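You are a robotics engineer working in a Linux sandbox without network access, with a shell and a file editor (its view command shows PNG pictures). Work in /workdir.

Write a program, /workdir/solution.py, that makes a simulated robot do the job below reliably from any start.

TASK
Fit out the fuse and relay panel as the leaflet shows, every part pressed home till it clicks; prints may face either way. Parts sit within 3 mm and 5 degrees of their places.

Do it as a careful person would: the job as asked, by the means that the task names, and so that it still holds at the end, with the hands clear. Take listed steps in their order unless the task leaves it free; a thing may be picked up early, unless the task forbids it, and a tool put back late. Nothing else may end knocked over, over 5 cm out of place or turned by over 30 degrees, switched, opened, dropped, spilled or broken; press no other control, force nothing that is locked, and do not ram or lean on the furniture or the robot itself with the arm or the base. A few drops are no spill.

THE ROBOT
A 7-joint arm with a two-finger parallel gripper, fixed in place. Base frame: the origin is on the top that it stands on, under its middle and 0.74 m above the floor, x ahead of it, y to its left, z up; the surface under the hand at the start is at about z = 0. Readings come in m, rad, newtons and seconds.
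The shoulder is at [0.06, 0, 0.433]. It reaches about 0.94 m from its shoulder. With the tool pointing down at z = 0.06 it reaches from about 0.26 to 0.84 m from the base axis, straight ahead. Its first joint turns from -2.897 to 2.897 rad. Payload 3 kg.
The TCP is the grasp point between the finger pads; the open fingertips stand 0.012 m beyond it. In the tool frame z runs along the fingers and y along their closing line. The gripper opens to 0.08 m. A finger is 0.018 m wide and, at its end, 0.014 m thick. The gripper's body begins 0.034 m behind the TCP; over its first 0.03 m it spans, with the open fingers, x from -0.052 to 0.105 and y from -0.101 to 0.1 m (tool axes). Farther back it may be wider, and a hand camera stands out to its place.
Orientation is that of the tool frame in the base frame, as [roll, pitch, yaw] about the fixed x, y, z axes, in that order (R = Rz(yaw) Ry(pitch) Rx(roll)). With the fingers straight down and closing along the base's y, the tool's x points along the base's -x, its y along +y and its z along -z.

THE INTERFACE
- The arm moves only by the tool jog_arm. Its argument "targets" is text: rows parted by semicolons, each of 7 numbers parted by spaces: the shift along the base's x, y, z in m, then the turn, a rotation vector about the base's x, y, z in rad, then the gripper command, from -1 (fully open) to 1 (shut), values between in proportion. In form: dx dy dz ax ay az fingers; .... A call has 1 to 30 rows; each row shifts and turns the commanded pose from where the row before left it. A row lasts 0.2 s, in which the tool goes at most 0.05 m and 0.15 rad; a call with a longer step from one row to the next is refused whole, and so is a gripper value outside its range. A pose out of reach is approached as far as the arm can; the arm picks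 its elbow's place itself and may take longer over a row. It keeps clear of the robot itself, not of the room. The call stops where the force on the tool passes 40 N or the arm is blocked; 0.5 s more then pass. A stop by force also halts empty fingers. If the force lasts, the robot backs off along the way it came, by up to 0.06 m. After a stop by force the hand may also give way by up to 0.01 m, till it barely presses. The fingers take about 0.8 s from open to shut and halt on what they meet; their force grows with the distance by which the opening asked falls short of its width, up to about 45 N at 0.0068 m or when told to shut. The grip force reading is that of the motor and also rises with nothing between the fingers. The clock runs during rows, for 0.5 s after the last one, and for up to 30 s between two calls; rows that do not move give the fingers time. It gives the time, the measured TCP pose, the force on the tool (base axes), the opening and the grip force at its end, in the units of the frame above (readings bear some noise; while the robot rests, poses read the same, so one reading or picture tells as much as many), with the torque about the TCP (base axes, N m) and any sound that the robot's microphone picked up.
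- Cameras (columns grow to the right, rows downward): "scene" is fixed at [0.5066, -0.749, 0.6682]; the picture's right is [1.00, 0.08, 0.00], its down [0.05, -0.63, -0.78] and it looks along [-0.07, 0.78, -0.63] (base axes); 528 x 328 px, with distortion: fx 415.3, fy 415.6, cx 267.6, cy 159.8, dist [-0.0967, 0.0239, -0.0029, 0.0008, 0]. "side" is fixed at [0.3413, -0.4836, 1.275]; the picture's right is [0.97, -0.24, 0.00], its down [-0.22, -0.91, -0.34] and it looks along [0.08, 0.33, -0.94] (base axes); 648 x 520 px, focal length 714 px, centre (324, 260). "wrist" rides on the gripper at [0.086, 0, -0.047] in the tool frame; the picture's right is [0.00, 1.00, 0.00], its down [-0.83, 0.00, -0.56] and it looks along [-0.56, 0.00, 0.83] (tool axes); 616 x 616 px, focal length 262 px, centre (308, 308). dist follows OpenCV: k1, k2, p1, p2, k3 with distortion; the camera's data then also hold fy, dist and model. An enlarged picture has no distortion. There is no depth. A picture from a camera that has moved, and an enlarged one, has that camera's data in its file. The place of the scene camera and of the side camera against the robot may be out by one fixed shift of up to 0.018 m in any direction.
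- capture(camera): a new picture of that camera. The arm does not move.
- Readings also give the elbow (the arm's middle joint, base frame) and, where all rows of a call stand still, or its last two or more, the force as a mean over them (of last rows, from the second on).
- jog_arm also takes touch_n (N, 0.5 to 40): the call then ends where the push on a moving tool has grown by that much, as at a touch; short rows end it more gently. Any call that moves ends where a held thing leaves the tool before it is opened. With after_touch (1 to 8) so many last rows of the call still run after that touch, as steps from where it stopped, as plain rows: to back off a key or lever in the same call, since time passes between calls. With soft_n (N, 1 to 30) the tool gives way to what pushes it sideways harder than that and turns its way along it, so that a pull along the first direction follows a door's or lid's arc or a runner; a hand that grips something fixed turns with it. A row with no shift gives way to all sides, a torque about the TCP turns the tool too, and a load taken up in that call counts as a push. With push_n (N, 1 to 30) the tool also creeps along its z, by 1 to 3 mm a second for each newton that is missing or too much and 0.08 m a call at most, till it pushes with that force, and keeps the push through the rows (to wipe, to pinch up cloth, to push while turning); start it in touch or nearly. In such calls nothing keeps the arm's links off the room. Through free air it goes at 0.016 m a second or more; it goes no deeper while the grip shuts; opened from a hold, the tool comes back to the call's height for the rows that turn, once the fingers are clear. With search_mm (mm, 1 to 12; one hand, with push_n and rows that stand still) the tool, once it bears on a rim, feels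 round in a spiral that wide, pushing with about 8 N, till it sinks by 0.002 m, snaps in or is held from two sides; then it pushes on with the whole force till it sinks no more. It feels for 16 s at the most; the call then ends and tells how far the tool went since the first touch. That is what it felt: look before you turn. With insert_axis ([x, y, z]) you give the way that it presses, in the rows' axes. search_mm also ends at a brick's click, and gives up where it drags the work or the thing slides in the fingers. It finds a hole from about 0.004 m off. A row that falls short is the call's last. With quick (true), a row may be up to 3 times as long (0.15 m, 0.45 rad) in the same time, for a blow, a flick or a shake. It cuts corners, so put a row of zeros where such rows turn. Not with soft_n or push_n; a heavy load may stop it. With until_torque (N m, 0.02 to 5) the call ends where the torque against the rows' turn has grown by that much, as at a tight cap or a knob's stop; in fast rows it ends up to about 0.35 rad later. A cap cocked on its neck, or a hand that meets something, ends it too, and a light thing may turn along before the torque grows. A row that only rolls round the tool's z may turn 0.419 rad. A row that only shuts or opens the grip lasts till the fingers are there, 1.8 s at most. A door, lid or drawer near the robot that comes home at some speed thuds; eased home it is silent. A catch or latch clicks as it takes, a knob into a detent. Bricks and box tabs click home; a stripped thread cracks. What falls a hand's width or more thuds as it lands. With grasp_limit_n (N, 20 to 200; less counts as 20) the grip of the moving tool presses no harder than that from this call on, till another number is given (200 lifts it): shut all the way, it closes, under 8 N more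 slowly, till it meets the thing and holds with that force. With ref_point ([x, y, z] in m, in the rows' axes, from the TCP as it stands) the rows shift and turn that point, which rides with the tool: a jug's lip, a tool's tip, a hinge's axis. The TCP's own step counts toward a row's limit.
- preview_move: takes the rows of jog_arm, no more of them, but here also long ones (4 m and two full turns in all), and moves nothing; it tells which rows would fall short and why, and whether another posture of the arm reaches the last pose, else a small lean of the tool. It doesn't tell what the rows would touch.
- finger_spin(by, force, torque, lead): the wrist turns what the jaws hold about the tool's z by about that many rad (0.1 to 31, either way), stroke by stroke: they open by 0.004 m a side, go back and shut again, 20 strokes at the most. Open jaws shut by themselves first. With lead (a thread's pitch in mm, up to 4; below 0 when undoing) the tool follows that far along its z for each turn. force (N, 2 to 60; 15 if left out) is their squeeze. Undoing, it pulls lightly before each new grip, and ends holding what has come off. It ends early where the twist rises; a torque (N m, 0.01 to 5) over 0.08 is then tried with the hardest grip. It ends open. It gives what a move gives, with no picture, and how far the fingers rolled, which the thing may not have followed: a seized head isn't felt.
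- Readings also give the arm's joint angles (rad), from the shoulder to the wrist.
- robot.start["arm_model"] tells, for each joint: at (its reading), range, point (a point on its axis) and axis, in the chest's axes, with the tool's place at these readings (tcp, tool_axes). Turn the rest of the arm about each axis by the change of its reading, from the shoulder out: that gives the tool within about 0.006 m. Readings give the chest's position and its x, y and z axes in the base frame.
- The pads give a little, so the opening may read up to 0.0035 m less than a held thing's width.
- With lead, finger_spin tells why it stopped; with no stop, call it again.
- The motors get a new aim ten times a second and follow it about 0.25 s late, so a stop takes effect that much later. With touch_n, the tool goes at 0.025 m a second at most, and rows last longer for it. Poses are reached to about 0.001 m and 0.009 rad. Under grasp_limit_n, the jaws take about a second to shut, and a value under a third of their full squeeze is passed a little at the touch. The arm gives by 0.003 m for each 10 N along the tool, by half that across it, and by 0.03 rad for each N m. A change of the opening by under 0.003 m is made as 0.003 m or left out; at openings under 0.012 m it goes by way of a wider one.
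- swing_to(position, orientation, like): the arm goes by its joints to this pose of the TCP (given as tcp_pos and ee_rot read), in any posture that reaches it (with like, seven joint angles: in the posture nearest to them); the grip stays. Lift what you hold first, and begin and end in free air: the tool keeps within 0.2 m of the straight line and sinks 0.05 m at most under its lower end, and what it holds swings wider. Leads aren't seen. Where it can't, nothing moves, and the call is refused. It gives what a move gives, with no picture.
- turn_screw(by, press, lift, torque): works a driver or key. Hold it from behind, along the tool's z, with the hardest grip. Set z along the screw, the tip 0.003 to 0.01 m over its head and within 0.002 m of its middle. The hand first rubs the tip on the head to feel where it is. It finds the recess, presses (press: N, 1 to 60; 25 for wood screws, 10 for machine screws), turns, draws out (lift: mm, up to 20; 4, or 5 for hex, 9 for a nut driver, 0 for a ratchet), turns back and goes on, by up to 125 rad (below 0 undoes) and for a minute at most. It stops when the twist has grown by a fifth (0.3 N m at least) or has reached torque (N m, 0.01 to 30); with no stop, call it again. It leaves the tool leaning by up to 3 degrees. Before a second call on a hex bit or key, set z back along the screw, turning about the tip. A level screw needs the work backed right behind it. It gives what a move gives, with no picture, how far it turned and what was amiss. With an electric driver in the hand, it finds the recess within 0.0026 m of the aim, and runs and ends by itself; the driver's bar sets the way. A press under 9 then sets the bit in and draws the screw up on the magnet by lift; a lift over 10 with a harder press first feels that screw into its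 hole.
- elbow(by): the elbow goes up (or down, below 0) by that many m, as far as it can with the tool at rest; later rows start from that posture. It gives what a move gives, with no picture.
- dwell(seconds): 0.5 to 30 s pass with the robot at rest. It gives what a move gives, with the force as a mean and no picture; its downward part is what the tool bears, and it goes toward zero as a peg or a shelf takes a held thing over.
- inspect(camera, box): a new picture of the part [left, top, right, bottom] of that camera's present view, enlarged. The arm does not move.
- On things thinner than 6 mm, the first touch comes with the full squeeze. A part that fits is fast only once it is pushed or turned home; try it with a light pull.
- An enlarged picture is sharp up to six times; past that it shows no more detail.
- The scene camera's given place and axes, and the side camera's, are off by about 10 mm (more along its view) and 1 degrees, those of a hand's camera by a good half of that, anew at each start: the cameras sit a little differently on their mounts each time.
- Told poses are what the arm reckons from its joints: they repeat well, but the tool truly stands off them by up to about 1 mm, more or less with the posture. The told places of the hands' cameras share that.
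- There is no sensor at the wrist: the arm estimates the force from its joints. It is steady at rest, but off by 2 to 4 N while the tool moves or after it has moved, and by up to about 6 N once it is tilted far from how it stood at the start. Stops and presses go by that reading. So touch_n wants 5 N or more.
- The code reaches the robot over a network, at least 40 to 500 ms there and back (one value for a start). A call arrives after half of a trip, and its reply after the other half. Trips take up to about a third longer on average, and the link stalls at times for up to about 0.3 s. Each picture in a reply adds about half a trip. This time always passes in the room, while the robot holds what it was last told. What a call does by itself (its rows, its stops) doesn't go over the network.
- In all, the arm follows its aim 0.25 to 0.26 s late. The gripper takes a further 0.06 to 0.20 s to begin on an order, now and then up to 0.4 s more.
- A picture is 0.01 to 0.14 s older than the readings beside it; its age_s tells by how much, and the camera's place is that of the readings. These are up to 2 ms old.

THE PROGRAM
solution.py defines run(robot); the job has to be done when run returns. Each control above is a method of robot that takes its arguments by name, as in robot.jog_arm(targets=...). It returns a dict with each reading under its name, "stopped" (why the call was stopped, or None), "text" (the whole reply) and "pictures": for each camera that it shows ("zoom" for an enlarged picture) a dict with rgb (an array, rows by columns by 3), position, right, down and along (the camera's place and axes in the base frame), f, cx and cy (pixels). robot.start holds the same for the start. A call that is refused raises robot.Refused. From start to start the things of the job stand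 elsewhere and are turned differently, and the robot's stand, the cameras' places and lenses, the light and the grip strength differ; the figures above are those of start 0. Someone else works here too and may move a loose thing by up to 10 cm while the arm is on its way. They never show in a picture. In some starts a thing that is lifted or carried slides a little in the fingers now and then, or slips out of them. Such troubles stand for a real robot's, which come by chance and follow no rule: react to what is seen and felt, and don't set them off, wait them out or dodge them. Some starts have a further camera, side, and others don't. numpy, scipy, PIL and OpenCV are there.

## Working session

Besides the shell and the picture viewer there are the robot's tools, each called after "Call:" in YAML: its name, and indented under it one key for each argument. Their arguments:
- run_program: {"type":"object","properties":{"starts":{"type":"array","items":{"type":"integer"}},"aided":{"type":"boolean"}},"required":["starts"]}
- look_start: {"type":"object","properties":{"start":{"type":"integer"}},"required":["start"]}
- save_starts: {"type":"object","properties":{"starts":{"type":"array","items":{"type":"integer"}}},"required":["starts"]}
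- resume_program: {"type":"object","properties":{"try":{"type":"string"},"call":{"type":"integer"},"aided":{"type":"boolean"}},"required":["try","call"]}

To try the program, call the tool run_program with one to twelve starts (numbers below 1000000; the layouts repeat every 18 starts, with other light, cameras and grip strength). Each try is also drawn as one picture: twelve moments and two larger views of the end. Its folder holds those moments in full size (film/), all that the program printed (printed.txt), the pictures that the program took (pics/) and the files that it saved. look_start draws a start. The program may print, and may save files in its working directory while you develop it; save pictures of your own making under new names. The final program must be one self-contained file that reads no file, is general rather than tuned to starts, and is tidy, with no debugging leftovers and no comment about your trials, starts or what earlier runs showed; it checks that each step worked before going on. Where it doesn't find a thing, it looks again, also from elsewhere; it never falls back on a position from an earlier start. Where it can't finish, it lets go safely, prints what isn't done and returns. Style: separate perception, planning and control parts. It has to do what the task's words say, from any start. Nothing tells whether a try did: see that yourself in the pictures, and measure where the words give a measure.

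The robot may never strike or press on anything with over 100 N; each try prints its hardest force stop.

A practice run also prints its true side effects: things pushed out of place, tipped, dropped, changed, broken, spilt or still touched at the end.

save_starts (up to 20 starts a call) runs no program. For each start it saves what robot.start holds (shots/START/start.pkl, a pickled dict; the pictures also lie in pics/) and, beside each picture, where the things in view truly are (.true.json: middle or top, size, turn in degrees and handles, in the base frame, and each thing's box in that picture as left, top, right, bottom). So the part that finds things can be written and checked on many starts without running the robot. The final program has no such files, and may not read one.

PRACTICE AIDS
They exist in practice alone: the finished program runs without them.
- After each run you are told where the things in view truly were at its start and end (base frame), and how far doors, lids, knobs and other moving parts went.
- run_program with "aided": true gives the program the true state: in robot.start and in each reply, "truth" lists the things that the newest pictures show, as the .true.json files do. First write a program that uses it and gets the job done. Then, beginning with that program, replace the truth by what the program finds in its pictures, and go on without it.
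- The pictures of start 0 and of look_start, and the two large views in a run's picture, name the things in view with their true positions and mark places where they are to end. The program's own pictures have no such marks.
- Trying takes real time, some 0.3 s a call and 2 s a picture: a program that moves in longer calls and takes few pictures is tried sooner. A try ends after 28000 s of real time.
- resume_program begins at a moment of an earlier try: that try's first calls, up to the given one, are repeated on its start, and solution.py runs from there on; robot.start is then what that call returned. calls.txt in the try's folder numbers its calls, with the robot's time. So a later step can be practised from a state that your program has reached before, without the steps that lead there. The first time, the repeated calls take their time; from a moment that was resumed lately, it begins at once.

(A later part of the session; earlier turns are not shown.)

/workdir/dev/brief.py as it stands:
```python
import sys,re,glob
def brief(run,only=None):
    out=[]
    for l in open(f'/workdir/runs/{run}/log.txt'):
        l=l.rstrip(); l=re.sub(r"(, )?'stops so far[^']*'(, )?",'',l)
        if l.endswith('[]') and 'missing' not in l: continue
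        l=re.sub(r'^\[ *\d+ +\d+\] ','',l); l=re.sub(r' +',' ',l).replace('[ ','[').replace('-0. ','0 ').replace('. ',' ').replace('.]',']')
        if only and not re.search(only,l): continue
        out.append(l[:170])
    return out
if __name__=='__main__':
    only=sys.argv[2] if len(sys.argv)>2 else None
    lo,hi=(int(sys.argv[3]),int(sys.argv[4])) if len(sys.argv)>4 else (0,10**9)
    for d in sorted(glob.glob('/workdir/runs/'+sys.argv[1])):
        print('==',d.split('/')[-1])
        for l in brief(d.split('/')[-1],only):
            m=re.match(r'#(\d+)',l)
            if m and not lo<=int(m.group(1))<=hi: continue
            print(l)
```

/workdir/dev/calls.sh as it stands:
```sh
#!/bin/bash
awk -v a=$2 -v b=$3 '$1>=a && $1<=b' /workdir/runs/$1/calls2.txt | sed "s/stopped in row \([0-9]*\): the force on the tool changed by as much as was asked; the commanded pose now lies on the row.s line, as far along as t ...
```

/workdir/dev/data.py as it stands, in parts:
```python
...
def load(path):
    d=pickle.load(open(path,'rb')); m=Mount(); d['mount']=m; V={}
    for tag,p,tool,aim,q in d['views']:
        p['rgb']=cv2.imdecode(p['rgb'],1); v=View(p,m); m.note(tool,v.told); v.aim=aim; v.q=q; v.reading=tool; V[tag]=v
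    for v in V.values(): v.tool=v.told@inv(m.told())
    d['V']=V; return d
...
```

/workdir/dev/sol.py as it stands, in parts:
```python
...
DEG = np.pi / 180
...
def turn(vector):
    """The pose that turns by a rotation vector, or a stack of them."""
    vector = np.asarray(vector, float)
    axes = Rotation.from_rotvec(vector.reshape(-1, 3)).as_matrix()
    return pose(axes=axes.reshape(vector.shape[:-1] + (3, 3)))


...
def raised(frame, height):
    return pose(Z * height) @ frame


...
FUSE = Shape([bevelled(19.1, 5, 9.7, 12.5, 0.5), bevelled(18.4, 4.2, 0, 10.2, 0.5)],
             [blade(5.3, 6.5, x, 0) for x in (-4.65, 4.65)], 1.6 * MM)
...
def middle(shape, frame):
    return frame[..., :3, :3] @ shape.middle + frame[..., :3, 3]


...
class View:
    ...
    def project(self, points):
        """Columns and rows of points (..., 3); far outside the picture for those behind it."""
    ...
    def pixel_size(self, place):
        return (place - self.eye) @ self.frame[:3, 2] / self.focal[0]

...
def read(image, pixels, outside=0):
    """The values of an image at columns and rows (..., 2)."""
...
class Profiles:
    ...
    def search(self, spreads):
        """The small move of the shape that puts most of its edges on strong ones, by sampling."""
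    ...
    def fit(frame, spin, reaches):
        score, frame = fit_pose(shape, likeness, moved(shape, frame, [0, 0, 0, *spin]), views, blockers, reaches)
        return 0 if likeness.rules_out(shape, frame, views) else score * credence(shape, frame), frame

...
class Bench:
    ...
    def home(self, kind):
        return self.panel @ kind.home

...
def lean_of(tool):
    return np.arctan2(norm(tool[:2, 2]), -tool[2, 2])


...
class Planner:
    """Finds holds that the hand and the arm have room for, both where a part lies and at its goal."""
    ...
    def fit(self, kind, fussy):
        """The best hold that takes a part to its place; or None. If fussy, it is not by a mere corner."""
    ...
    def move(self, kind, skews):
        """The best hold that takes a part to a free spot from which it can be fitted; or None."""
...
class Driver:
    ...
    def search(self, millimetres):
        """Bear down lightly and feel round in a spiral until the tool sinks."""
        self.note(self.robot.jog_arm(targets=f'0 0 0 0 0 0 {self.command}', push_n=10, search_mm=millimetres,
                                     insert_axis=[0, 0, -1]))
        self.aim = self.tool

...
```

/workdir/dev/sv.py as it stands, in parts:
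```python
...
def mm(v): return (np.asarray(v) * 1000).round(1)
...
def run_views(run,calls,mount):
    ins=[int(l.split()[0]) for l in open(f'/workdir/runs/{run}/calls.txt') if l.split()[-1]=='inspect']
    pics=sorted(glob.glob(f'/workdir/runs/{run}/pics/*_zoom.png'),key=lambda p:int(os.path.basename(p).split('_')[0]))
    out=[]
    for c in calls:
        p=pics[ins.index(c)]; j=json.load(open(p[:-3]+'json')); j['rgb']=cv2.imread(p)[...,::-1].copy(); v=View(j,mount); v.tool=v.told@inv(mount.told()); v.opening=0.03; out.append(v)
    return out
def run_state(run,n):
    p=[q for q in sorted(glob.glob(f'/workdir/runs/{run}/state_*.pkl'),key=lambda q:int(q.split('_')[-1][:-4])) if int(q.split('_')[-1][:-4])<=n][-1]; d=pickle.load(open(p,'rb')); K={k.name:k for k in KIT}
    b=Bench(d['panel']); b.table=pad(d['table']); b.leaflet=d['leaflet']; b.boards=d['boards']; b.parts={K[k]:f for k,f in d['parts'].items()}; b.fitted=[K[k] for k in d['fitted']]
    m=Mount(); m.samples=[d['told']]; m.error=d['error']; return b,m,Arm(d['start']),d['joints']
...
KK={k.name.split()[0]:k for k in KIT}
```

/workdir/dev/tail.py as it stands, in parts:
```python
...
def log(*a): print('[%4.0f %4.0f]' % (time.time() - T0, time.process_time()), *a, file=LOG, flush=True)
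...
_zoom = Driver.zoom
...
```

```bash
cd /workdir; bash dev/calls.sh 040_start1029 178 191 215; echo; bash dev/calls.sh 040_start1029 238 266 215
```

```text
179 284.1 {'0.000267 0.000042 -0.013902 0.000073 -0.000085 0.000056 1.000000 x5'} [0.3846, 0.2575, 0.0944] [-3.135, 0.763, -3.131] F [-1.2, -1.2, 3.0] w 0.0179 42.9 q [1.215, 0.527, -0.38, 2.51, -2.267, 0.531, -3.12
181 288.1 {'0 0 -0.004843 0 0 0 1.000000 x16', 'touch_n': 16} [0.3845, 0.2573, 0.0545] [-3.141, 0.764, -3.14] F [-2.6, -2.4, 14.2] w 0.0179 42.8 q [1.183, 0.66, -0.323, 2.443, -2.307, 0.572, -3.021] 0 []
182 289.9 {'0 0 0 0 0 0 0.422500 x1', 'grasp_limit_n': 200} [0.3844, 0.2572, 0.0549] [-3.142, 0.766, -3.14] F [-1.7, -1.1, 1.9] w 0.023 0.0 q [1.185, 0.658, -0.325, 2.443, -2.306, 0.572, -3.021] 0 []
183 291.9 {'0 0 0.005000 0 0 0 0.422500 x7'} [0.3829, 0.2565, 0.1637] [3.138, 0.756, -3.14] F [-2.5, 0.1, 2.9] w 0.023 0.1 q [1.251, 0.271, -0.475, 2.627, -2.15, 0.487, -3.368] 0 []
184 292.8 {'0 0 0 0 0 0 1.000000 x1', 'grasp_limit_n': 200} [0.3831, 0.2566, 0.1635] [3.138, 0.756, -3.141] F [-2.6, 0.0, 3.0] w 0.0 33.3 q [1.251, 0.271, -0.475, 2.627, -2.15, 0.489, -3.367] 0 []
185 294.6 swing_to {} [0.3687, 0.2495, 0.1565] [2.803, 0.422, 1.983] F [-1.7, -1.2, 1.4] w 0.0 33.9 q [1.025, 0.25, -0.288, 2.632, -1.433, 0.429, -3.072] [1.05, 0.25, -0.32, 2.63, -1.43, 0.42, -3.07] []
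186 296.3 swing_to {} [0.3715, 0.2584, 0.1603] [2.888, 0.084, 1.016] F [-1.0, -0.3, 0.1] w 0.0 33.1 q [0.88, 0.234, -0.182, 2.637, -0.702, 0.354, -2.794] [0.85, 0.23, -0.16, 2.64, -0.72, 0.35, -2.78] []
187 298.0 swing_to {} [0.3957, 0.258, 0.1716] [-3.138, -0.002, 0.002] F [-0.5, -1.1, -1.6] w 0.0 33.0 q [0.661, 0.215, -0.005, 2.642, 0.009, 0.281, -2.496] [0.65, 0.22, 0.0, 2.64, -0.0, 0.28, -2.49] []
188 299.8 {'0 0 -0.016300 0 0 0 1.000000 x5'} [0.3963, 0.2577, 0.09] [-3.141, -0.002, 0.004] F [-0.5, 0.5, 0.0] w 0.0 33.1 q [0.648, 0.49, 0.003, 2.569, -0.017, 0.08, -2.478] 0 []
189 304.0 {'0 0 -0.004080 0 0 0 1.000000 x18', 'touch_n': 36} [0.3965, 0.2577, 0.0607] [-3.14, -0.004, 0.004] F [-2.3, -2.9, 15.7] w 0.0 33.2 q [0.648, 0.592, 0.0, 2.529, -0.031, 0.017, -2.466] 0 ['heard: snap']
190 306.2 {'0 0 0.005000 0 0 0 1.000000 x8'} [0.3957, 0.2573, 0.1716] [-3.14, -0.002, 0.004] F [0.2, 1.5, -1.9] w 0.0 33.3 q [0.642, 0.215, 0.01, 2.644, -0.009, 0.279, -2.485] 0 []
191 308.1 swing_to {} [0.2821, 0.2686, 0.1625] [2.925, 0.176, -1.089] F [1.2, 2.3, -1.0] w 0.0 33.1 q [0.792, 0.143, 0.063, 2.747, 0.552, 0.452, -1.738] [0.85, 0.14, 0.01, 2.74, 0.56, 0.46, -1.74] []

239 394.3 {'0 0 -0.004843 0 0 0 1.000000 x16', 'touch_n': 16} [0.3646, 0.2577, 0.0523] [3.14, 0.719, -3.14] F [-1.8, -1.3, 4.8] w 0.0182 43.1 q [1.148, 0.637, -0.274, 2.47, -2.3, 0.56, -3.035] 0 ["STOP 16"]
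240 406.1 {'0 0 0 0 0 0 1.0 x1', 'push_n': 10, 'search_mm': 2.5, 'insert_axis': [0, 0, -1]} [0.3603, 0.2579, 0.05] [-3.131, 0.719, 3.122] F [-2.4, -3.1, 6.8] w 0.0182 43.3 q [1.161, 0.644, -0.272, 2.468, -2.239, 0.5
241 407.5 {'0 0 0 0 0 0 1.000000 x4', 'touch_n': 16} [0.3602, 0.2579, 0.0499] [-3.133, 0.724, 3.121] F [-2.7, -4.1, 13.3] w 0.0182 43.0 q [1.164, 0.644, -0.272, 2.47, -2.238, 0.567, -3.054] 0 []
242 409.3 {'0 0 0 0 0 0 0.422500 x1', 'grasp_limit_n': 200} [0.36, 0.2581, 0.0501] [-3.131, 0.73, 3.126] F [-2.2, -2.0, 2.5] w 0.0234 0.1 q [1.166, 0.644, -0.271, 2.471, -2.241, 0.572, -3.054] 0 []
243 411.3 {'0 0 0.005000 0 0 0 0.422500 x7'} [0.3628, 0.2573, 0.161] [3.141, 0.71, -3.14] F [-0.9, -1.2, 2.2] w 0.0234 0.0 q [1.204, 0.244, -0.41, 2.656, -2.1, 0.475, -3.41] 0 []
244 412.5 {'0 0 0 0 0 0 1.000000 x1', 'grasp_limit_n': 200} [0.3637, 0.2574, 0.161] [3.136, 0.704, 3.14] F [-1.2, -1.0, 1.9] w 0.0 31.4 q [1.199, 0.246, -0.41, 2.653, -2.105, 0.464, -3.409] 0 []
245 414.2 swing_to {} [0.3497, 0.2532, 0.1562] [2.838, 0.386, 2.006] F [-1.1, -1.1, 1.1] w 0.0 31.4 q [0.993, 0.225, -0.241, 2.663, -1.398, 0.405, -3.098] [1.03, 0.23, -0.27, 2.66, -1.4, 0.4, -3.09] []
246 415.9 swing_to {} [0.3541, 0.2613, 0.161] [2.915, 0.072, 1.021] F [-2.4, -0.7, 0.5] w 0.0 30.8 q [0.862, 0.209, -0.145, 2.676, -0.688, 0.332, -2.789] [0.85, 0.21, -0.14, 2.68, -0.7, 0.33, -2.78] []
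247 417.6 swing_to {} [0.3767, 0.2576, 0.1713] [3.141, 0.004, -0.005] F [-0.7, -1.6, 0.0] w 0.0 31.0 q [0.67, 0.19, 0.01, 2.688, 0.002, 0.265, -2.457] [0.68, 0.19, 0.0, 2.69, -0.0, 0.26, -2.46] []
248 419.2 {'0 0 -0.016300 0 0 0 1.000000 x5'} [0.3771, 0.2575, 0.0903] [3.141, 0.003, 0.0] F [-1.6, -0.2, 0.4] w 0.0 30.9 q [0.667, 0.475, 0.007, 2.613, -0.033, 0.058, -2.435] 0 []
249 423.3 {'0 0 -0.004080 0 0 0 1.000000 x18', 'touch_n': 36} [0.3768, 0.2572, 0.0546] [3.141, 0.003, -0.002] F [-0.1, 0.7, 2.5] w 0.0 30.7 q [0.67, 0.6, 0.0, 2.564, -0.047, -0.019, -2.423] 0 []
250 425.5 {'0 0 0.005000 0 0 0 1.000000 x8'} [0.3761, 0.2568, 0.1714] [3.141, 0.003, 0.0] F [-0.1, -0.7, -0.7] w 0.0 30.8 q [0.663, 0.188, 0.017, 2.69, -0.007, 0.265, -2.454] 0 []
251 427.1 swing_to {} [0.3785, 0.2446, 0.2024] [-3.068, 0.211, -0.511] F [1.8, 0.0, -2.2] w 0.0 30.8 q [0.517, 0.086, 0.12, 2.679, 0.51, 0.449, -2.454] [0.63, 0.09, 0.01, 2.68, 0.53, 0.45, -2.47] []
253 429.4 swing_to {} [0.3836, 0.2153, 0.1915] [2.88, 0.319, -2.109] F [0.8, 0.8, -1.5] w 0.0 30.9 q [0.466, 0.093, 0.12, 2.717, 1.175, 0.393, -1.604] [0.52, 0.09, 0.07, 2.72, 1.17, 0.4, -1.6] []
254 431.3 swing_to {} [0.3776, 0.1743, 0.1783] [2.651, -0.103, 2.665] F [-0.3, -0.3, -1.1] w 0.0 31.2 q [0.419, 0.099, 0.117, 2.752, 1.834, 0.333, -0.75] [0.53, 0.1, 0.01, 2.75, 1.84, 0.34, -0.76] []
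256 433.4 swing_to {} [0.4151, 0.2259, 0.1885] [2.796, -0.304, 2.705] F [-0.5, -0.5, -2.1] w 0.0 31.1 q [0.435, 0.171, 0.087, 2.608, 1.089, 0.482, -0.003] [0.45, 0.17, 0.07, 2.61, 1.09, 0.49, -0.01] []
257 435.1 swing_to {} [0.4363, 0.2288, 0.1877] [-3.098, -0.269, 2.6] F [0.4, 0.3, -1.5] w 0.0 30.7 q [0.508, 0.243, -0.003, 2.461, 0.354, 0.644, 0.733] [0.49, 0.24, 0.01, 2.46, 0.35, 0.64, 0.73] []
259 438.3 {'0 0 0 0 0 0 0.347500 x1', 'grasp_limit_n': 200} [0.4363, 0.2287, 0.1878] [-3.1, -0.269, 2.6] F [0.4, 0.3, -1.4] w 0.0259 0.0 q [0.508, 0.243, -0.003, 2.463, 0.356, 0.642, 0.731] 0 []
260 439.6 swing_to {} [0.3803, 0.2591, 0.1594] [-3.141, 0.0, 3.135] F [1.5, -0.4, 0.4] w 0.0259 0.1 q [0.689, 0.237, -0.007, 2.67, 0.003, 0.234, 0.686] [0.68, 0.24, 0.0, 2.67, -0.0, 0.23, 0.69] []
261 441.4 {'0 0 -0.010833 0 0 0 0.347500 x6'} [0.3809, 0.2589, 0.0946] [-3.142, -0.002, 3.131] F [-0.8, 0.3, -1.2] w 0.0259 0.1 q [0.682, 0.463, 0.0, 2.608, 0.01, 0.073, 0.682] 0 []
263 444.9 {'0.000189 -0.000080 -0.004444 0 0 0.001284 0.347500 x14', 'touch_n': 6} [0.3824, 0.2582, 0.0503] [3.142, -0.002, 3.14] F [-1.0, 0.1, -1.0] w 0.0259 0.0 q [0.675, 0.618, 0.002, 2.545, 0.009, -0.019, 0.67] 
264 445.9 {'0 0 0 0 0 0 1.000000 x1', 'grasp_limit_n': 200} [0.3824, 0.2581, 0.0502] [3.142, -0.002, 3.14] F [-1.1, 0.1, -0.9] w 0.0179 43.6 q [0.675, 0.618, 0.002, 2.545, 0.009, -0.019, 0.67] 0 []
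265 448.1 {'0 0 0.003750 0 0 0 1.000000 x8'} [0.3801, 0.2587, 0.161] [3.14, 0.004, 3.131] F [0.7, 0.5, -1.3] w 0.0179 43.0 q [0.691, 0.23, -0.009, 2.674, 0.009, 0.232, 0.682] 0 []
266 449.8 swing_to {} [0.4975, 0.2108, 0.1457] [-3.141, 0.005, -2.763] F [0.9, -0.1, -0.3] w 0.0179 42.5 q [0.463, 0.401, -0.01, 2.426, 0.01, 0.311, 0.063] [0.46, 0.4, -0.0, 2.42, 0.0, 0.31, 0.06] []
```

```bash
cd /workdir/runs; grep -aho "heard: [a-z, ]*" 0[234]*/calls2.txt | sort | uniq -c; grep -a "heard: [a-z, ]*pop" 0[234]*/calls2.txt | awk '{print $1,$3}' ; cd ..; bash dev/calls.sh 040_start1029 583 600 230; python3 dev/brief.py '040*1029' '.' 800 925 | cut -c1-200 | head -60
```

```text
      1 heard: pop
    898 heard: snap
     37 heard: thud
040_start1029/calls2.txt:586 jog_arm
584 988.4 {'-0.000045 0.000076 -0.014013 0.000072 -0.000589 0.000013 1.000000 x5'} [0.4246, 0.2573, 0.0938] [-3.138, 0.0, -3.14] F [2.0, -0.1, -0.7] w 0.0326 16.5 q [0.616, 0.503, -0.002, 2.503, -0.007, 0.138, 0.62] 0 []
586 993.4 {'0 0 -0.004900 0 0 0 1.000000 x21', 'touch_n': 16} [0.4252, 0.2577, 0.0555] [-3.138, 0.0, -3.14] F [-1.3, -4.5, 12.2] w 0.0326 16.5 q [0.618, 0.628, -0.003, 2.449, -0.005, 0.066, 0.618] 0 ['heard: pop']
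587 1001.5 {'0 0 0 0 0 0 1.0 x1', 'push_n': 10, 'search_mm': 2.5, 'insert_axis': [0, 0, -1]} [0.4261, 0.2567, 0.054] [3.134, -0.009, -3.142] F [-2.4, 0.7, 3.8] w 0.0326 17.1 q [0.588, 0.632, 0.017, 2.447, -0.002, 0.066, 0.604] 0 [
588 1003.1 {'0 0 0 0 0 0 1.000000 x5', 'touch_n': 16} [0.4262, 0.2567, 0.0538] [3.133, -0.009, -3.142] F [-5.2, -0.2, 12.6] w 0.0326 16.6 q [0.586, 0.634, 0.019, 2.447, -0.002, 0.065, 0.604] 0 []
589 1005.1 {'0 0 0 0 0 0 0.075000 x1', 'grasp_limit_n': 200} [0.4259, 0.2567, 0.0542] [3.134, -0.007, 3.14] F [0.8, -0.1, -0.1] w 0.0366 0.0 q [0.59, 0.632, 0.016, 2.449, 0.0, 0.063, 0.606] 0 []
590 1007.1 {'0 0 0.005000 0 0 0 0.075000 x7'} [0.4247, 0.2569, 0.1627] [3.14, -0.005, 3.142] F [-0.2, 1.2, -1.5] w 0.0366 0.0 q [0.597, 0.283, 0.014, 2.562, 0.0, 0.3, 0.613] 0 []
591 1008.3 {'0 0 0 0 0 0 1.000000 x1', 'grasp_limit_n': 200} [0.4249, 0.2571, 0.1626] [-3.14, 0.002, 3.14] F [-0.6, 1.0, -1.1] w 0.0 33.1 q [0.607, 0.284, 0.003, 2.564, -0.014, 0.293, 0.627] 0 []
592 1009.2 swing_to {} [0.4243, 0.2576, 0.1781] [-3.14, 0.004, 3.14] F [-0.4, 0.4, -1.3] w 0.0 33.2 q [0.609, 0.237, 0.005, 2.573, -0.014, 0.332, 0.628] [0.62, 0.24, 0.0, 2.57, -0.0, 0.33, 0.61] []
593 1010.7 {'0 0 -0.016300 0 0 0 1.000000 x5'} [0.4243, 0.2573, 0.0967] [-3.14, 0.002, -3.141] F [-0.1, 0.9, -0.4] w 0.0 33.6 q [0.613, 0.494, 0.0, 2.508, -0.021, 0.141, 0.634] 0 []
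594 1015.7 {'0 0 -0.004667 0 0 0 1.000000 x22', 'touch_n': 36} [0.4253, 0.258, 0.0692] [3.14, 0.0, -3.14] F [-4.3, -2.8, 26.5] w 0.0 33.6 q [0.602, 0.583, 0.007, 2.47, -0.019, 0.087, 0.627] 0 []
595 1016.9 {'0 0 0 0 0 0 1.000000 x3', 'touch_n': 36} [0.4254, 0.258, 0.0692] [3.14, 0.0, -3.138] F [-5.2, -3.5, 29.4] w 0.0 32.9 q [0.602, 0.585, 0.007, 2.47, -0.019, 0.089, 0.625] 0 []
596 1018.0 {'0 0 0 0 0 0 1.000000 x3', 'touch_n': 36} [0.4255, 0.2581, 0.0691] [3.14, -0.002, -3.138] F [-6.8, -4.5, 35.0] w 0.0 33.5 q [0.6, 0.585, 0.009, 2.468, -0.019, 0.091, 0.625] 0 []
597 1019.0 {'0 0 0 0 0 0 1.000000 x2', 'touch_n': 36} [0.4255, 0.2581, 0.0691] [3.14, -0.002, -3.138] F [-6.9, -4.3, 34.8] w 0.0 33.5 q [0.6, 0.585, 0.009, 2.468, -0.019, 0.091, 0.625] 0 []
598 1020.0 {'0 0 0 0 0 0 1.000000 x2', 'touch_n': 36} [0.4255, 0.2582, 0.0691] [3.138, -0.002, -3.14] F [-6.7, -4.2, 34.9] w 0.0 33.0 q [0.6, 0.585, 0.009, 2.468, -0.019, 0.091, 0.625] 0 []
599 1022.1 {'0 0 0.005000 0 0 0 1.000000 x8'} [0.4238, 0.257, 0.177] [-3.142, 0.002, -3.14] F [0.2, 0.0, -0.9] w 0.0 33.1 q [0.602, 0.239, 0.012, 2.574, -0.01, 0.326, 0.623] 0 []
600 1024.2 swing_to {} [0.4693, 0.1486, 0.1487] [-2.637, -0.546, 1.281] F [0.5, 1.7, -1.1] w 0.0 33.5 q [0.127, 0.429, 0.023, 2.347, 0.887, 0.906, 1.11] [0.12, 0.43, 0.04, 2.35, 0.88, 0.9, 1.11] []
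== 040_start1029
#807 examine fuse cover True 0.31 [-21.6 -23.7 46.2] [-0.04 0 1 ]
#807 take fuse cover FIT cost 1.8 lean 15->12 closing [0 1 0] [-0.3 0 15.8]
#811 sight 0.28 [-0.1 -0.2 0 ] -0.1
#812 down 0.0 [0.2 0.4 -0.3 0 0 -0.1]
#814 took 32.6 of 33.0
#816 panel [0 0.2 0.2 0 0 0 ]
#818 enter [1 0.6 1 ] F12
#829 press TROUBLE the fuse cover did not go home
#829 press 3.9 F27 3.8 F32 3.8 F36 3.8 F36 3.8 F36
#837 examine fuse cover True 0.31 [-24.6 -21.7 47.1] [-0.03 -0.05 1 ]
#837 slide fuse cover lean 0 [0 -10 0]
#841 sight 0.12 [-0.7 -1.2 0 ] 0.3
#845 slid to [-24.6 -15.7 47.1]
#853 examine fuse cover True 0.30 [-25.7 -22.8 45 ] [0 0 1]
#853 take fuse cover FIT cost 0.7 lean 0->0 closing [0 1 0] [0 0 16.5]
#857 sight 0.24 [0 -0.1 0 ] 0.0
#858 down 0.0 [-0.4 0 -1.2 -0.1 0 -0.1]
#860 took 32.6 of 33.0
#862 panel [0.1 0.6 0.3 0 0 0 ]
#865 jog_arm ['the tool went since the first touch: [-0.0013, -0.0016, -0.0045]', 'stopped in row 1: it sank and bears again, or is held from two sides; the commanded pos
#866 enter [0.9 0.5 2.8] F16 S[-0.4 -0.9 -1.6] F4 [-0.3 -0.9 -2 ] F6
#873 DONE fuse cover
#873 press -0.2 F17c
#882 examine starter relay True 0.47 [200.4 67 10 ] [0 1 -0]
#882 take starter relay move cost 0.8 lean 0->0 closing [-1 0 -0] [0 5 10]
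#887 sight 0.55 [-0.1 0 0 ] -0.3
#888 down 0.0 [0.4 -0.1 -0.7 -0.2 -0.2 -0.1]
#890 took 23.4 of 24.0
#895 set down [150 -160 10]
#903 examine starter relay True 0.66 [150.7 -158.8 10 ] [0 1 0]
#903 take starter relay FIT cost 1.1 lean 50->40 closing [1 0 -0] [0 5.4 24.5]
#908 sight 0.79 [-0.2 0.1 0 ] -0.1
#909 down 0.4 [-1.1 0.3 0.5 0.1 -0.2 -0.1]
#911 took 23.4 of 24.0
#915 panel [0 0 0 0 0 -0]
#917 held False [0.2 -0.8 0.7] [0.4 -0.3 -0.1]
#918 enter [-0.8 -0.2 -0.3] F6
end 1199 448568
```

```bash
cd /workdir/dev; python3 - <<'E'
from sv import *
ims=[]
for n in ('585_held','607_examine','679_examine','742_examine'):
    d=pickle.load(open(f'/workdir/runs/040_start1029/shot_{n}.pkl','rb'))
    vs=d['views'] if n!='585_held' else [d['view']]
    for v in vs[-2:]: ims.append(cv2.resize(cv2.imdecode(v['rgb'],1),(480,480)))
ims=(ims+[ims[0]*0]*8)[:8]
cv2.imwrite('/tmp/a.png',np.vstack([np.hstack(ims[:4]),np.hstack(ims[4:])])[...,::-1])
E
```

```text
(no output)
```

View /tmp/a.png

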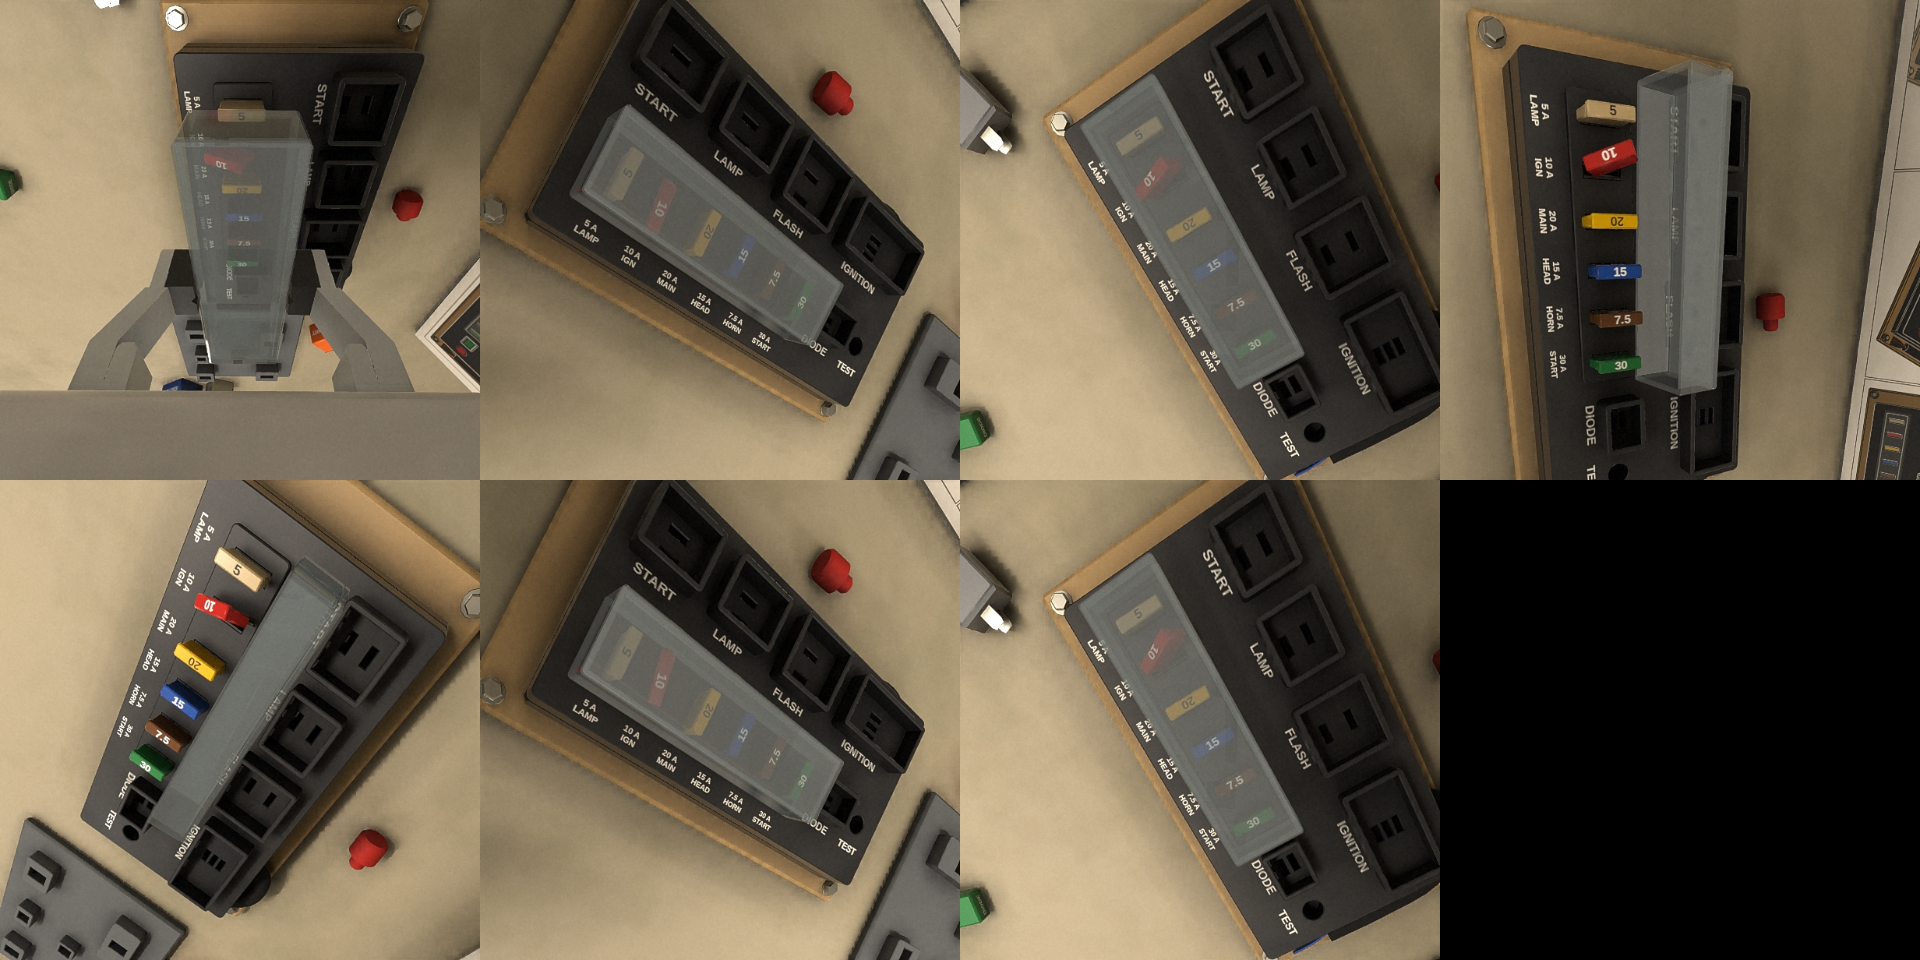

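```bash
cd /workdir/dev; python3 - <<'E'
from sv import *
run='040_start1029'
b,m,arm,q=run_state(run,500)
P=middle(FUSE,b.home(KK['10']))
ins=[int(l.split()[0]) for l in open(f'/workdir/runs/{run}/calls.txt') if l.split()[-1]=='inspect']
pics=sorted(glob.glob(f'/workdir/runs/{run}/pics/*_zoom.png'),key=lambda p:int(os.path.basename(p).split('_')[0]))
print(len(ins),len(pics))
ims=[]
for c in ins:
    if not 185<c<590: continue
    v,=run_views(run,[c],m); px=v.project(P[None])[0]; r=0.035/v.pixel_size(P)
    if (px>30).all() and (px<586).all() and r>40:
        im=cv2.warpAffine(v.rgb,np.array([[160/r,0,160-px[0]*160/r],[0,160/r,160-px[1]*160/r]]),(320,320))
        cv2.putText(im,str(c),(5,25),0,0.9,(0,255,0),2); ims.append(im)
print(len(ims)); ims=(ims+[ims[0]*0]*24)[:24]
cv2.imwrite('/tmp/a.png',np.vstack([np.hstack(ims[i:i+6]) for i in range(0,24,6)])[...,::-1])
E
```

```text
259 259
14
```

View /tmp/a.png

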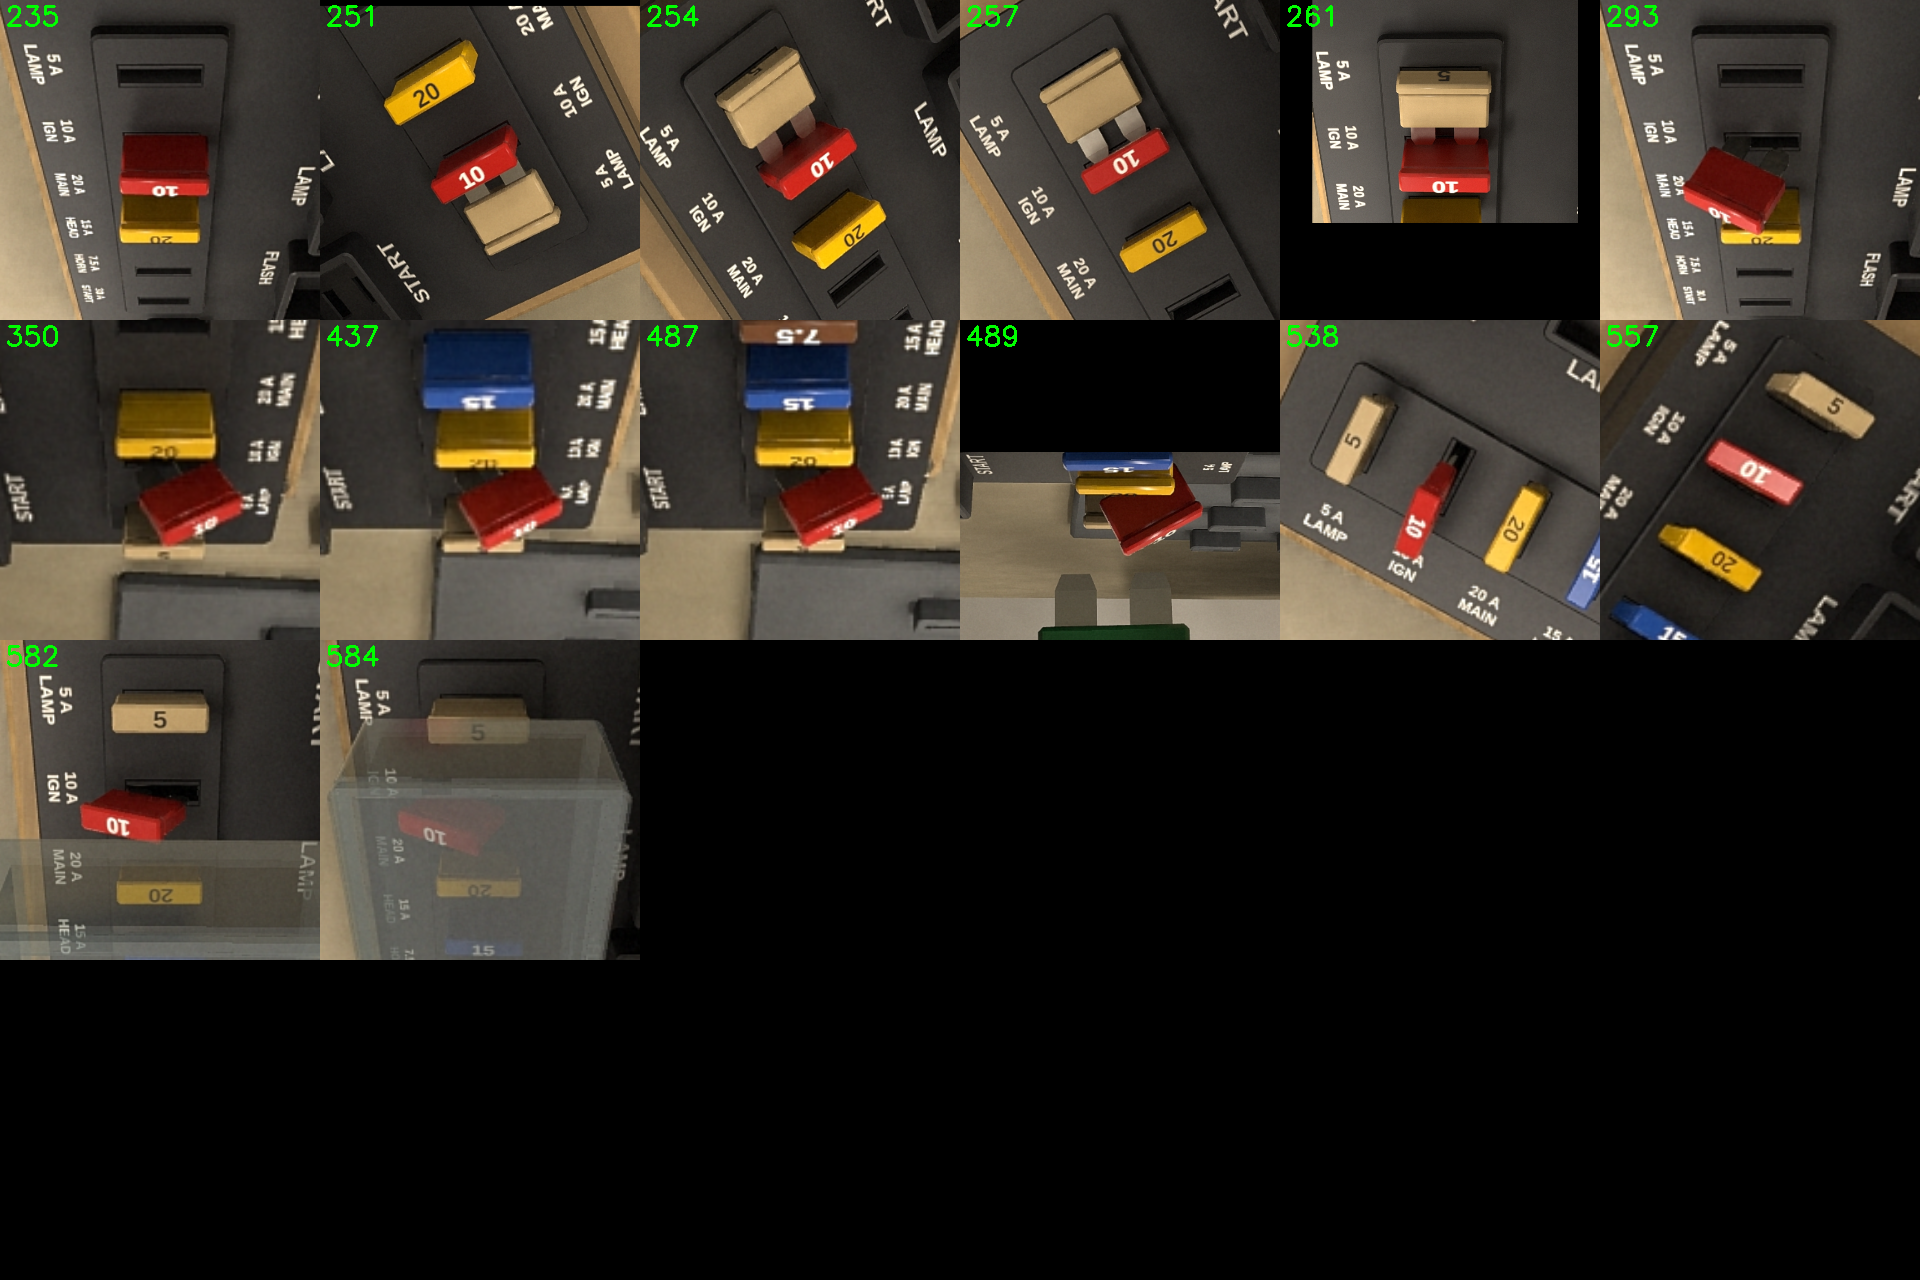

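```bash
cd /workdir/dev; cat > t_ent.py <<'E'
import glob,re,sys
import numpy as np
rows=[]
for d in sorted(glob.glob('/workdir/runs/03[6-9]*')+glob.glob('/workdir/runs/04*')):
    try: L=open(d+'/log.txt').read().splitlines()
    except: continue
    kind=None
    for i,l in enumerate(L):
        m=re.search(r'#\d+ take (.*) FIT',l)
        if m: kind=m.group(1)
        if '  enter ' in l:
            items=re.findall(r'([!S]?)\[([^\]]*)\] F(-?\d+)(c*)',l)
            res=next((('DONE' if 'DONE' in x else x.split('TROUBLE')[1][-18:]) for x in L[i:i+8] if 'DONE' in x or 'TROUBLE' in x),'?')
            rows.append((d[-12:],kind,[(a,np.array(b.split(),float),int(f),c) for a,b,f,c in items],res))
print(len(rows))
for grp,test in (('fuse',lambda k:k.endswith('A fuse')),('block',lambda k:'relay' in k or 'unit' in k or 'diode' in k),('bung',lambda k:'bung' in k),('cover',lambda k:'cover' in k)):
    R=[r for r in rows if test(r[1])]
    S=[r for r in R if len(r[2])>1]
    print('==',grp,len(R),'searched',len(S),'fail',sum(r[3]!='DONE' for r in R))
    print(' first left of searched',np.sort([r[2][0][1][2] for r in S]))
    for r in R:
        if r[3]!='DONE' or len(r[2])>1 and (r[2][0][1][2]<2.6 or np.abs(r[2][-1][1][:2]).max()>2.8): print('  ',r[0],r[1],' '.join('%s%s F%d%s'%(a,b,f,c) for a,b,f,c in r[2]),r[3])
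E
python3 t_ent.py | cut -c1-220
```

```text
504
== fuse 228 searched 26 fail 1
 first left of searched [1.3 1.4 1.5 1.7 2.3 2.4 2.9 3.  3.2 3.3 3.5 3.5 3.6 3.7 3.8 4.2 4.2 4.3
 4.3 4.3 4.5 4.7 4.9 5.2 5.5 5.6]
   /037_start93 30 A fuse [-0.3 -0.6  1.4] F14 S[-0.2 -0.2 -1.4] F2c [-0.3 -0.2 -1.4] F8c DONE
   38_start1001 7.5 A fuse ![ 0.3 -0.9  1.7] F6 S[-0.6  0.4 -0.4] F1 [-0.6  0.4 -0.5] F10 DONE
   38_start1008 15 A fuse ![-1.5 -0.5  3.3] F2 S[-2.9  0.1 -0.5] F1 [-2.9  0.1 -0.6] F10 DONE
   39_start1020 7.5 A fuse ![-0.8  0.1  2.4] F4 S[-0.6  0.9  0.6] F1 [-0.7  0.8  0.2] F11 DONE
   40_start1028 15 A fuse ![0.6 0.  5.2] F4 S[-6.1 -0.  -0.2] F10 [-6.2  0.  -0.4] F18 DONE
   40_start1029 5 A fuse ![-0.5  0.3  1.5] F5 S[-4.8  0.5 -0.8] F7 [-4.9  0.5 -0.9] F13 se did not go home
   40_start1033 30 A fuse ![-0.3 -0.4  2.3] F4 S[-0.8  1.1  0.3] F3 [-0.9  1.   0. ] F12 DONE
   40_start1035 10 A fuse [-0.2 -0.9  1.3] F13 S[-0.1 -0.8  0. ] F1c [-0.3 -0.8 -0.1] F9c DONE
== block 194 searched 98 fail 4
 first left of searched [2.4 2.6 2.7 2.8 2.9 2.9 2.9 3.  3.  3.1 3.1 3.1 3.2 3.3 3.3 3.3 3.3 3.4
 3.4 3.4 3.4 3.5 3.5 3.5 3.5 3.5 3.5 3.5 3.5 3.5 3.6 3.6 3.7 3.7 3.7 3.7
 3.7 3.8 3.8 3.8 3.8 3.8 3.9 3.9 3.9 3.9 3.9 3.9 3.9 4.  4.  4.  4.  4.
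 4.  4.  4.  4.1 4.1 4.1 4.1 4.1 4.1 4.1 4.1 4.1 4.1 4.1 4.2 4.2 4.3 4.3
 4.3 4.4 4.5 4.5 4.5 4.5 4.6 4.6 4.6 4.6 4.7 4.7 4.7 4.7 4.7 4.7 4.8 4.9
 5.  5.  5.2 5.3 5.5 5.6 5.7 6.2]
   /036_start83 lamp relay ![-0.1  0.6  2.7] F3 S[-1.2 -0.4 -2.8] F0 [-1.2 -0.4 -2.8] F2 ay did not go home
   /037_start92 diode block ![-2.4 -0.1  3.9] F1 S[-3.9  0.8 -1.7] F2 [-3.9  0.6 -1.8] F8 DONE
   38_start1009 starter relay ![-0.9 -0.1  4.1] F2 S[0.9 0.9 3.9] F9 ![1.  1.1 3.8] F3 S[-1.6 -1.3  3.6] F12 [-5.4 -1.   1.7] F23 ay did not go home
   40_start1028 diode block ![-1.8 -0.3  3.9] F7 S[-6.5  1.1  1.1] F13 [-8.7  1.   0.3] F22 ck did not go home
   40_start1029 ignition unit [-1.  -0.   2.4] F14 S[-1.6 -0.1 -5.6] F2 [-1.2 -0.  -3.2] F0 DONE
   40_start1038 lamp relay ![-0.1  0.3 13.4] F1 ay would not go in
== bung 39 searched 2 fail 1
 first left of searched [1.4 2.7]
   /036_start79 test port bung [-1.7 -1.   2.7] F14 S[-3.3  0.7 -0.2] F1 [-3.3  0.7 -0.3] F8 DONE
   037_start103 test port bung [-0.  -0.7  1.4] F14 S[-4.4  0.1  0.6] F2 [-4.9  0.1 -0. ] F11 ng did not go home
== cover 43 searched 4 fail 6
 first left of searched [1.6 2.1 2.4 2.8]
   40_start1029 fuse cover [ 0.8 -0.   2.1] F12 S[ 1.7 -1.   0.6] F4 [ 1.8 -1.   0.4] F13 er did not go home
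   40_start1029 fuse cover ![0.8 0.9 0.9] F1 er did not go home
   40_start1029 fuse cover [0.4 0.8 1.6] F12 S[-0.5 -0.   0.7] F8 [-0.  -0.6 -0.2] F21 er did not go home
   40_start1029 fuse cover [1.  0.4 0.2] F10 er did not go home
   40_start1029 fuse cover ![-0.2 -0.   2.4] F0 S[-4.6  1.1  1.3] F7 [-6.1  0.6  1. ] F16 er did not go home
   40_start1029 fuse cover [1.  0.6 1. ] F12 er did not go home
```

```bash
cd /workdir/dev; cat > t_mid.py <<'E'
from sv import *
run='040_start1029'
b,m,arm,q=run_state(run,476)
print([k.name for k in b.fitted])
k30=KK['30']; F=b.parts[k30]
b.fitted.append(k30); b.parts[k30]=b.home(k30)
for name in ('10','20','15','7.5'):
    k=KK[name]; c=copy.copy(b); c.parts=dict(b.parts); c.fitted=[x for x in b.fitted if x is not k]; c.parts[k]=F
    h=Planner(arm,c,q).fit(k,True)
    print(name,'from flat:',h and ('cost %.1f lean %.0f->%.0f'%(h.cost,lean_of(h.tool)/DEG,lean_of(h.leave.tool)/DEG),mm(h.local[:3,3])))
    c.parts[k]=raised(c.home(k),0.004)@turn(Y*0.4)
    P=Planner(arm,c,q); h=P.fit(k,True) or P.move(k,(0,15))
    print('  from askew:',h and ('rest' if h.rest is not None else 'fit','cost %.1f lean %.0f->%.0f'%(h.cost,lean_of(h.tool)/DEG,lean_of(h.leave.tool)/DEG),h.local[:3,1].round(),mm(h.local[:3,3])))
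E
OMP_NUM_THREADS=1 python3 t_mid.py; cat src/32_scene.py | sed -n 60,120p
```

```text
['20 A fuse', '10 A fuse', '5 A fuse', '15 A fuse', '7.5 A fuse']
10 from flat: None
  from askew: ('fit', 'cost 3.4 lean 30->7', array([0., 1., 0.]), array([-11.4,   0. ,  22.7]))
20 from flat: None
  from askew: ('fit', 'cost 3.4 lean 30->7', array([0., 1., 0.]), array([-11.4,   0. ,  22.7]))
15 from flat: None
  from askew: ('fit', 'cost 3.2 lean 15->8', array([0., 1., 0.]), array([-11. ,   0. ,  21.8]))
7.5 from flat: None
  from askew: ('fit', 'cost 3.2 lean 15->8', array([0., 1., 0.]), array([-11. ,   0. ,  21.8]))
        frame = panel @ pose(place)
        outline = apply(frame, CORNERS[::2] * [*half, 0])
        rays = outline[:, None] + unit(view.eye - outline)[:, None] * np.arange(2, 90, 2)[:, None] * MM
        seen = view.project(outline)
        if seen.min() < 3 or seen.max() > len(view.rgb) - 4 or blockers.distances(rays).min() == 0:
            continue
        grid = Grid(frame, half[0] + 8 * MM, half[1] + 8 * MM, 0.2 * MM)
        marks, _ = ink(view, grid)
        local = apply(inv(frame), grid.points)[..., :2]
        filled = cv2.blur(marks, tuple((2 * half / grid.step).astype(int) | 1))
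        middle = local.reshape(-1, 2)[np.argmax(filled * (np.abs(local).max(axis=2) < 4 * MM))]
        for _ in range(3):
            window = np.all(np.abs(local - middle) < half + 0.9 * MM, axis=2)
            weights = np.clip(marks[window] / (np.percentile(marks[window], 97) + 1) - 0.3, 1e-6, 0.5)
            middle = np.average(local[window], axis=0, weights=weights)
        spread = np.sqrt(np.average((local[window] - middle) ** 2, axis=0, weights=weights))
        if np.all(np.abs(spread - LABELS[n, 2:]) < 0.08 * LABELS[n, 2:] + 0.1 * MM):
            pixels[n] = view.project(apply(frame, np.array([[*middle, 0]])))[0]
    return pixels


def label_errors(view, pixels, panel, shake):
    """How far the labels seen lie from those of the panel, in mm at their distance.

    The camera is taken to stand off its place by shake (mm and mrad), which counts as an error too.
    """
    local = apply(inv(nudged(view.frame, shake * MM)) @ panel, label_places())
    errors = (local[:, :2] / local[:, 2:] - (pixels - view.centre) / view.focal) * local[:, 2:] / MM
    return np.concatenate([errors[~np.isnan(pixels[:, 0])].ravel(), shake * [0.25, 0.25, 0.25, 0.1, 0.1, 0.1]])


def sight_panel(view, panel, blockers):
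    """The panel's pose as the arm reckons places in the posture of a view; None if too few labels show."""
    pixels = find_labels(view, panel, blockers)
    if np.sum(~np.isnan(pixels[:, 0])) < 3:
        return None
    shake = least_squares(lambda values: label_errors(view, pixels, panel, values), np.zeros(6),
                          loss='cauchy', f_scale=0.3).x
    return view.frame @ inv(nudged(view.frame, shake * MM)) @ panel


def calibrate(views, panel, mount):
    """Finds the camera's error on its mount along with the panel's pose; gives that and the misfit."""
    def state(values):
        mount.error = nudged(np.eye(4), values[:6] * MM)
        return nudged(panel, np.array([*values[6:9], 0, 0, values[9]]) * MM)

    def errors(values):
        frame = state(values)
        shakes = values[10:].reshape(-1, 6)
        seen = [label_errors(view, pixels, frame, shake) for view, pixels, shake in zip(views, found, shakes)]
        return np.concatenate(seen + [values[:6] * 0.006, values[8:9] * 0.1])

    values = np.zeros(10 + 6 * len(views))
    rough = [align_labels(view, panel, 0.035, np.arange(-3, 4, 1.5) * DEG)[0] for view in views]
    for loss, scale in (('soft_l1', 1.0), ('cauchy', 0.15)):
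        found = [find_labels(view, frame, PANEL.at(frame)) for view, frame in zip(views, rough)]
        values = least_squares(errors, values, loss=loss, f_scale=scale, ftol=1e-5).x
        rough = [state(values)] * len(views)
    seen = sum(np.sum(~np.isnan(pixels[:, 0])) >= 6 for pixels in found)
    return rough[0], np.percentile(np.abs(errors(values)), 85) * MM if seen >= 4 else np.inf
```

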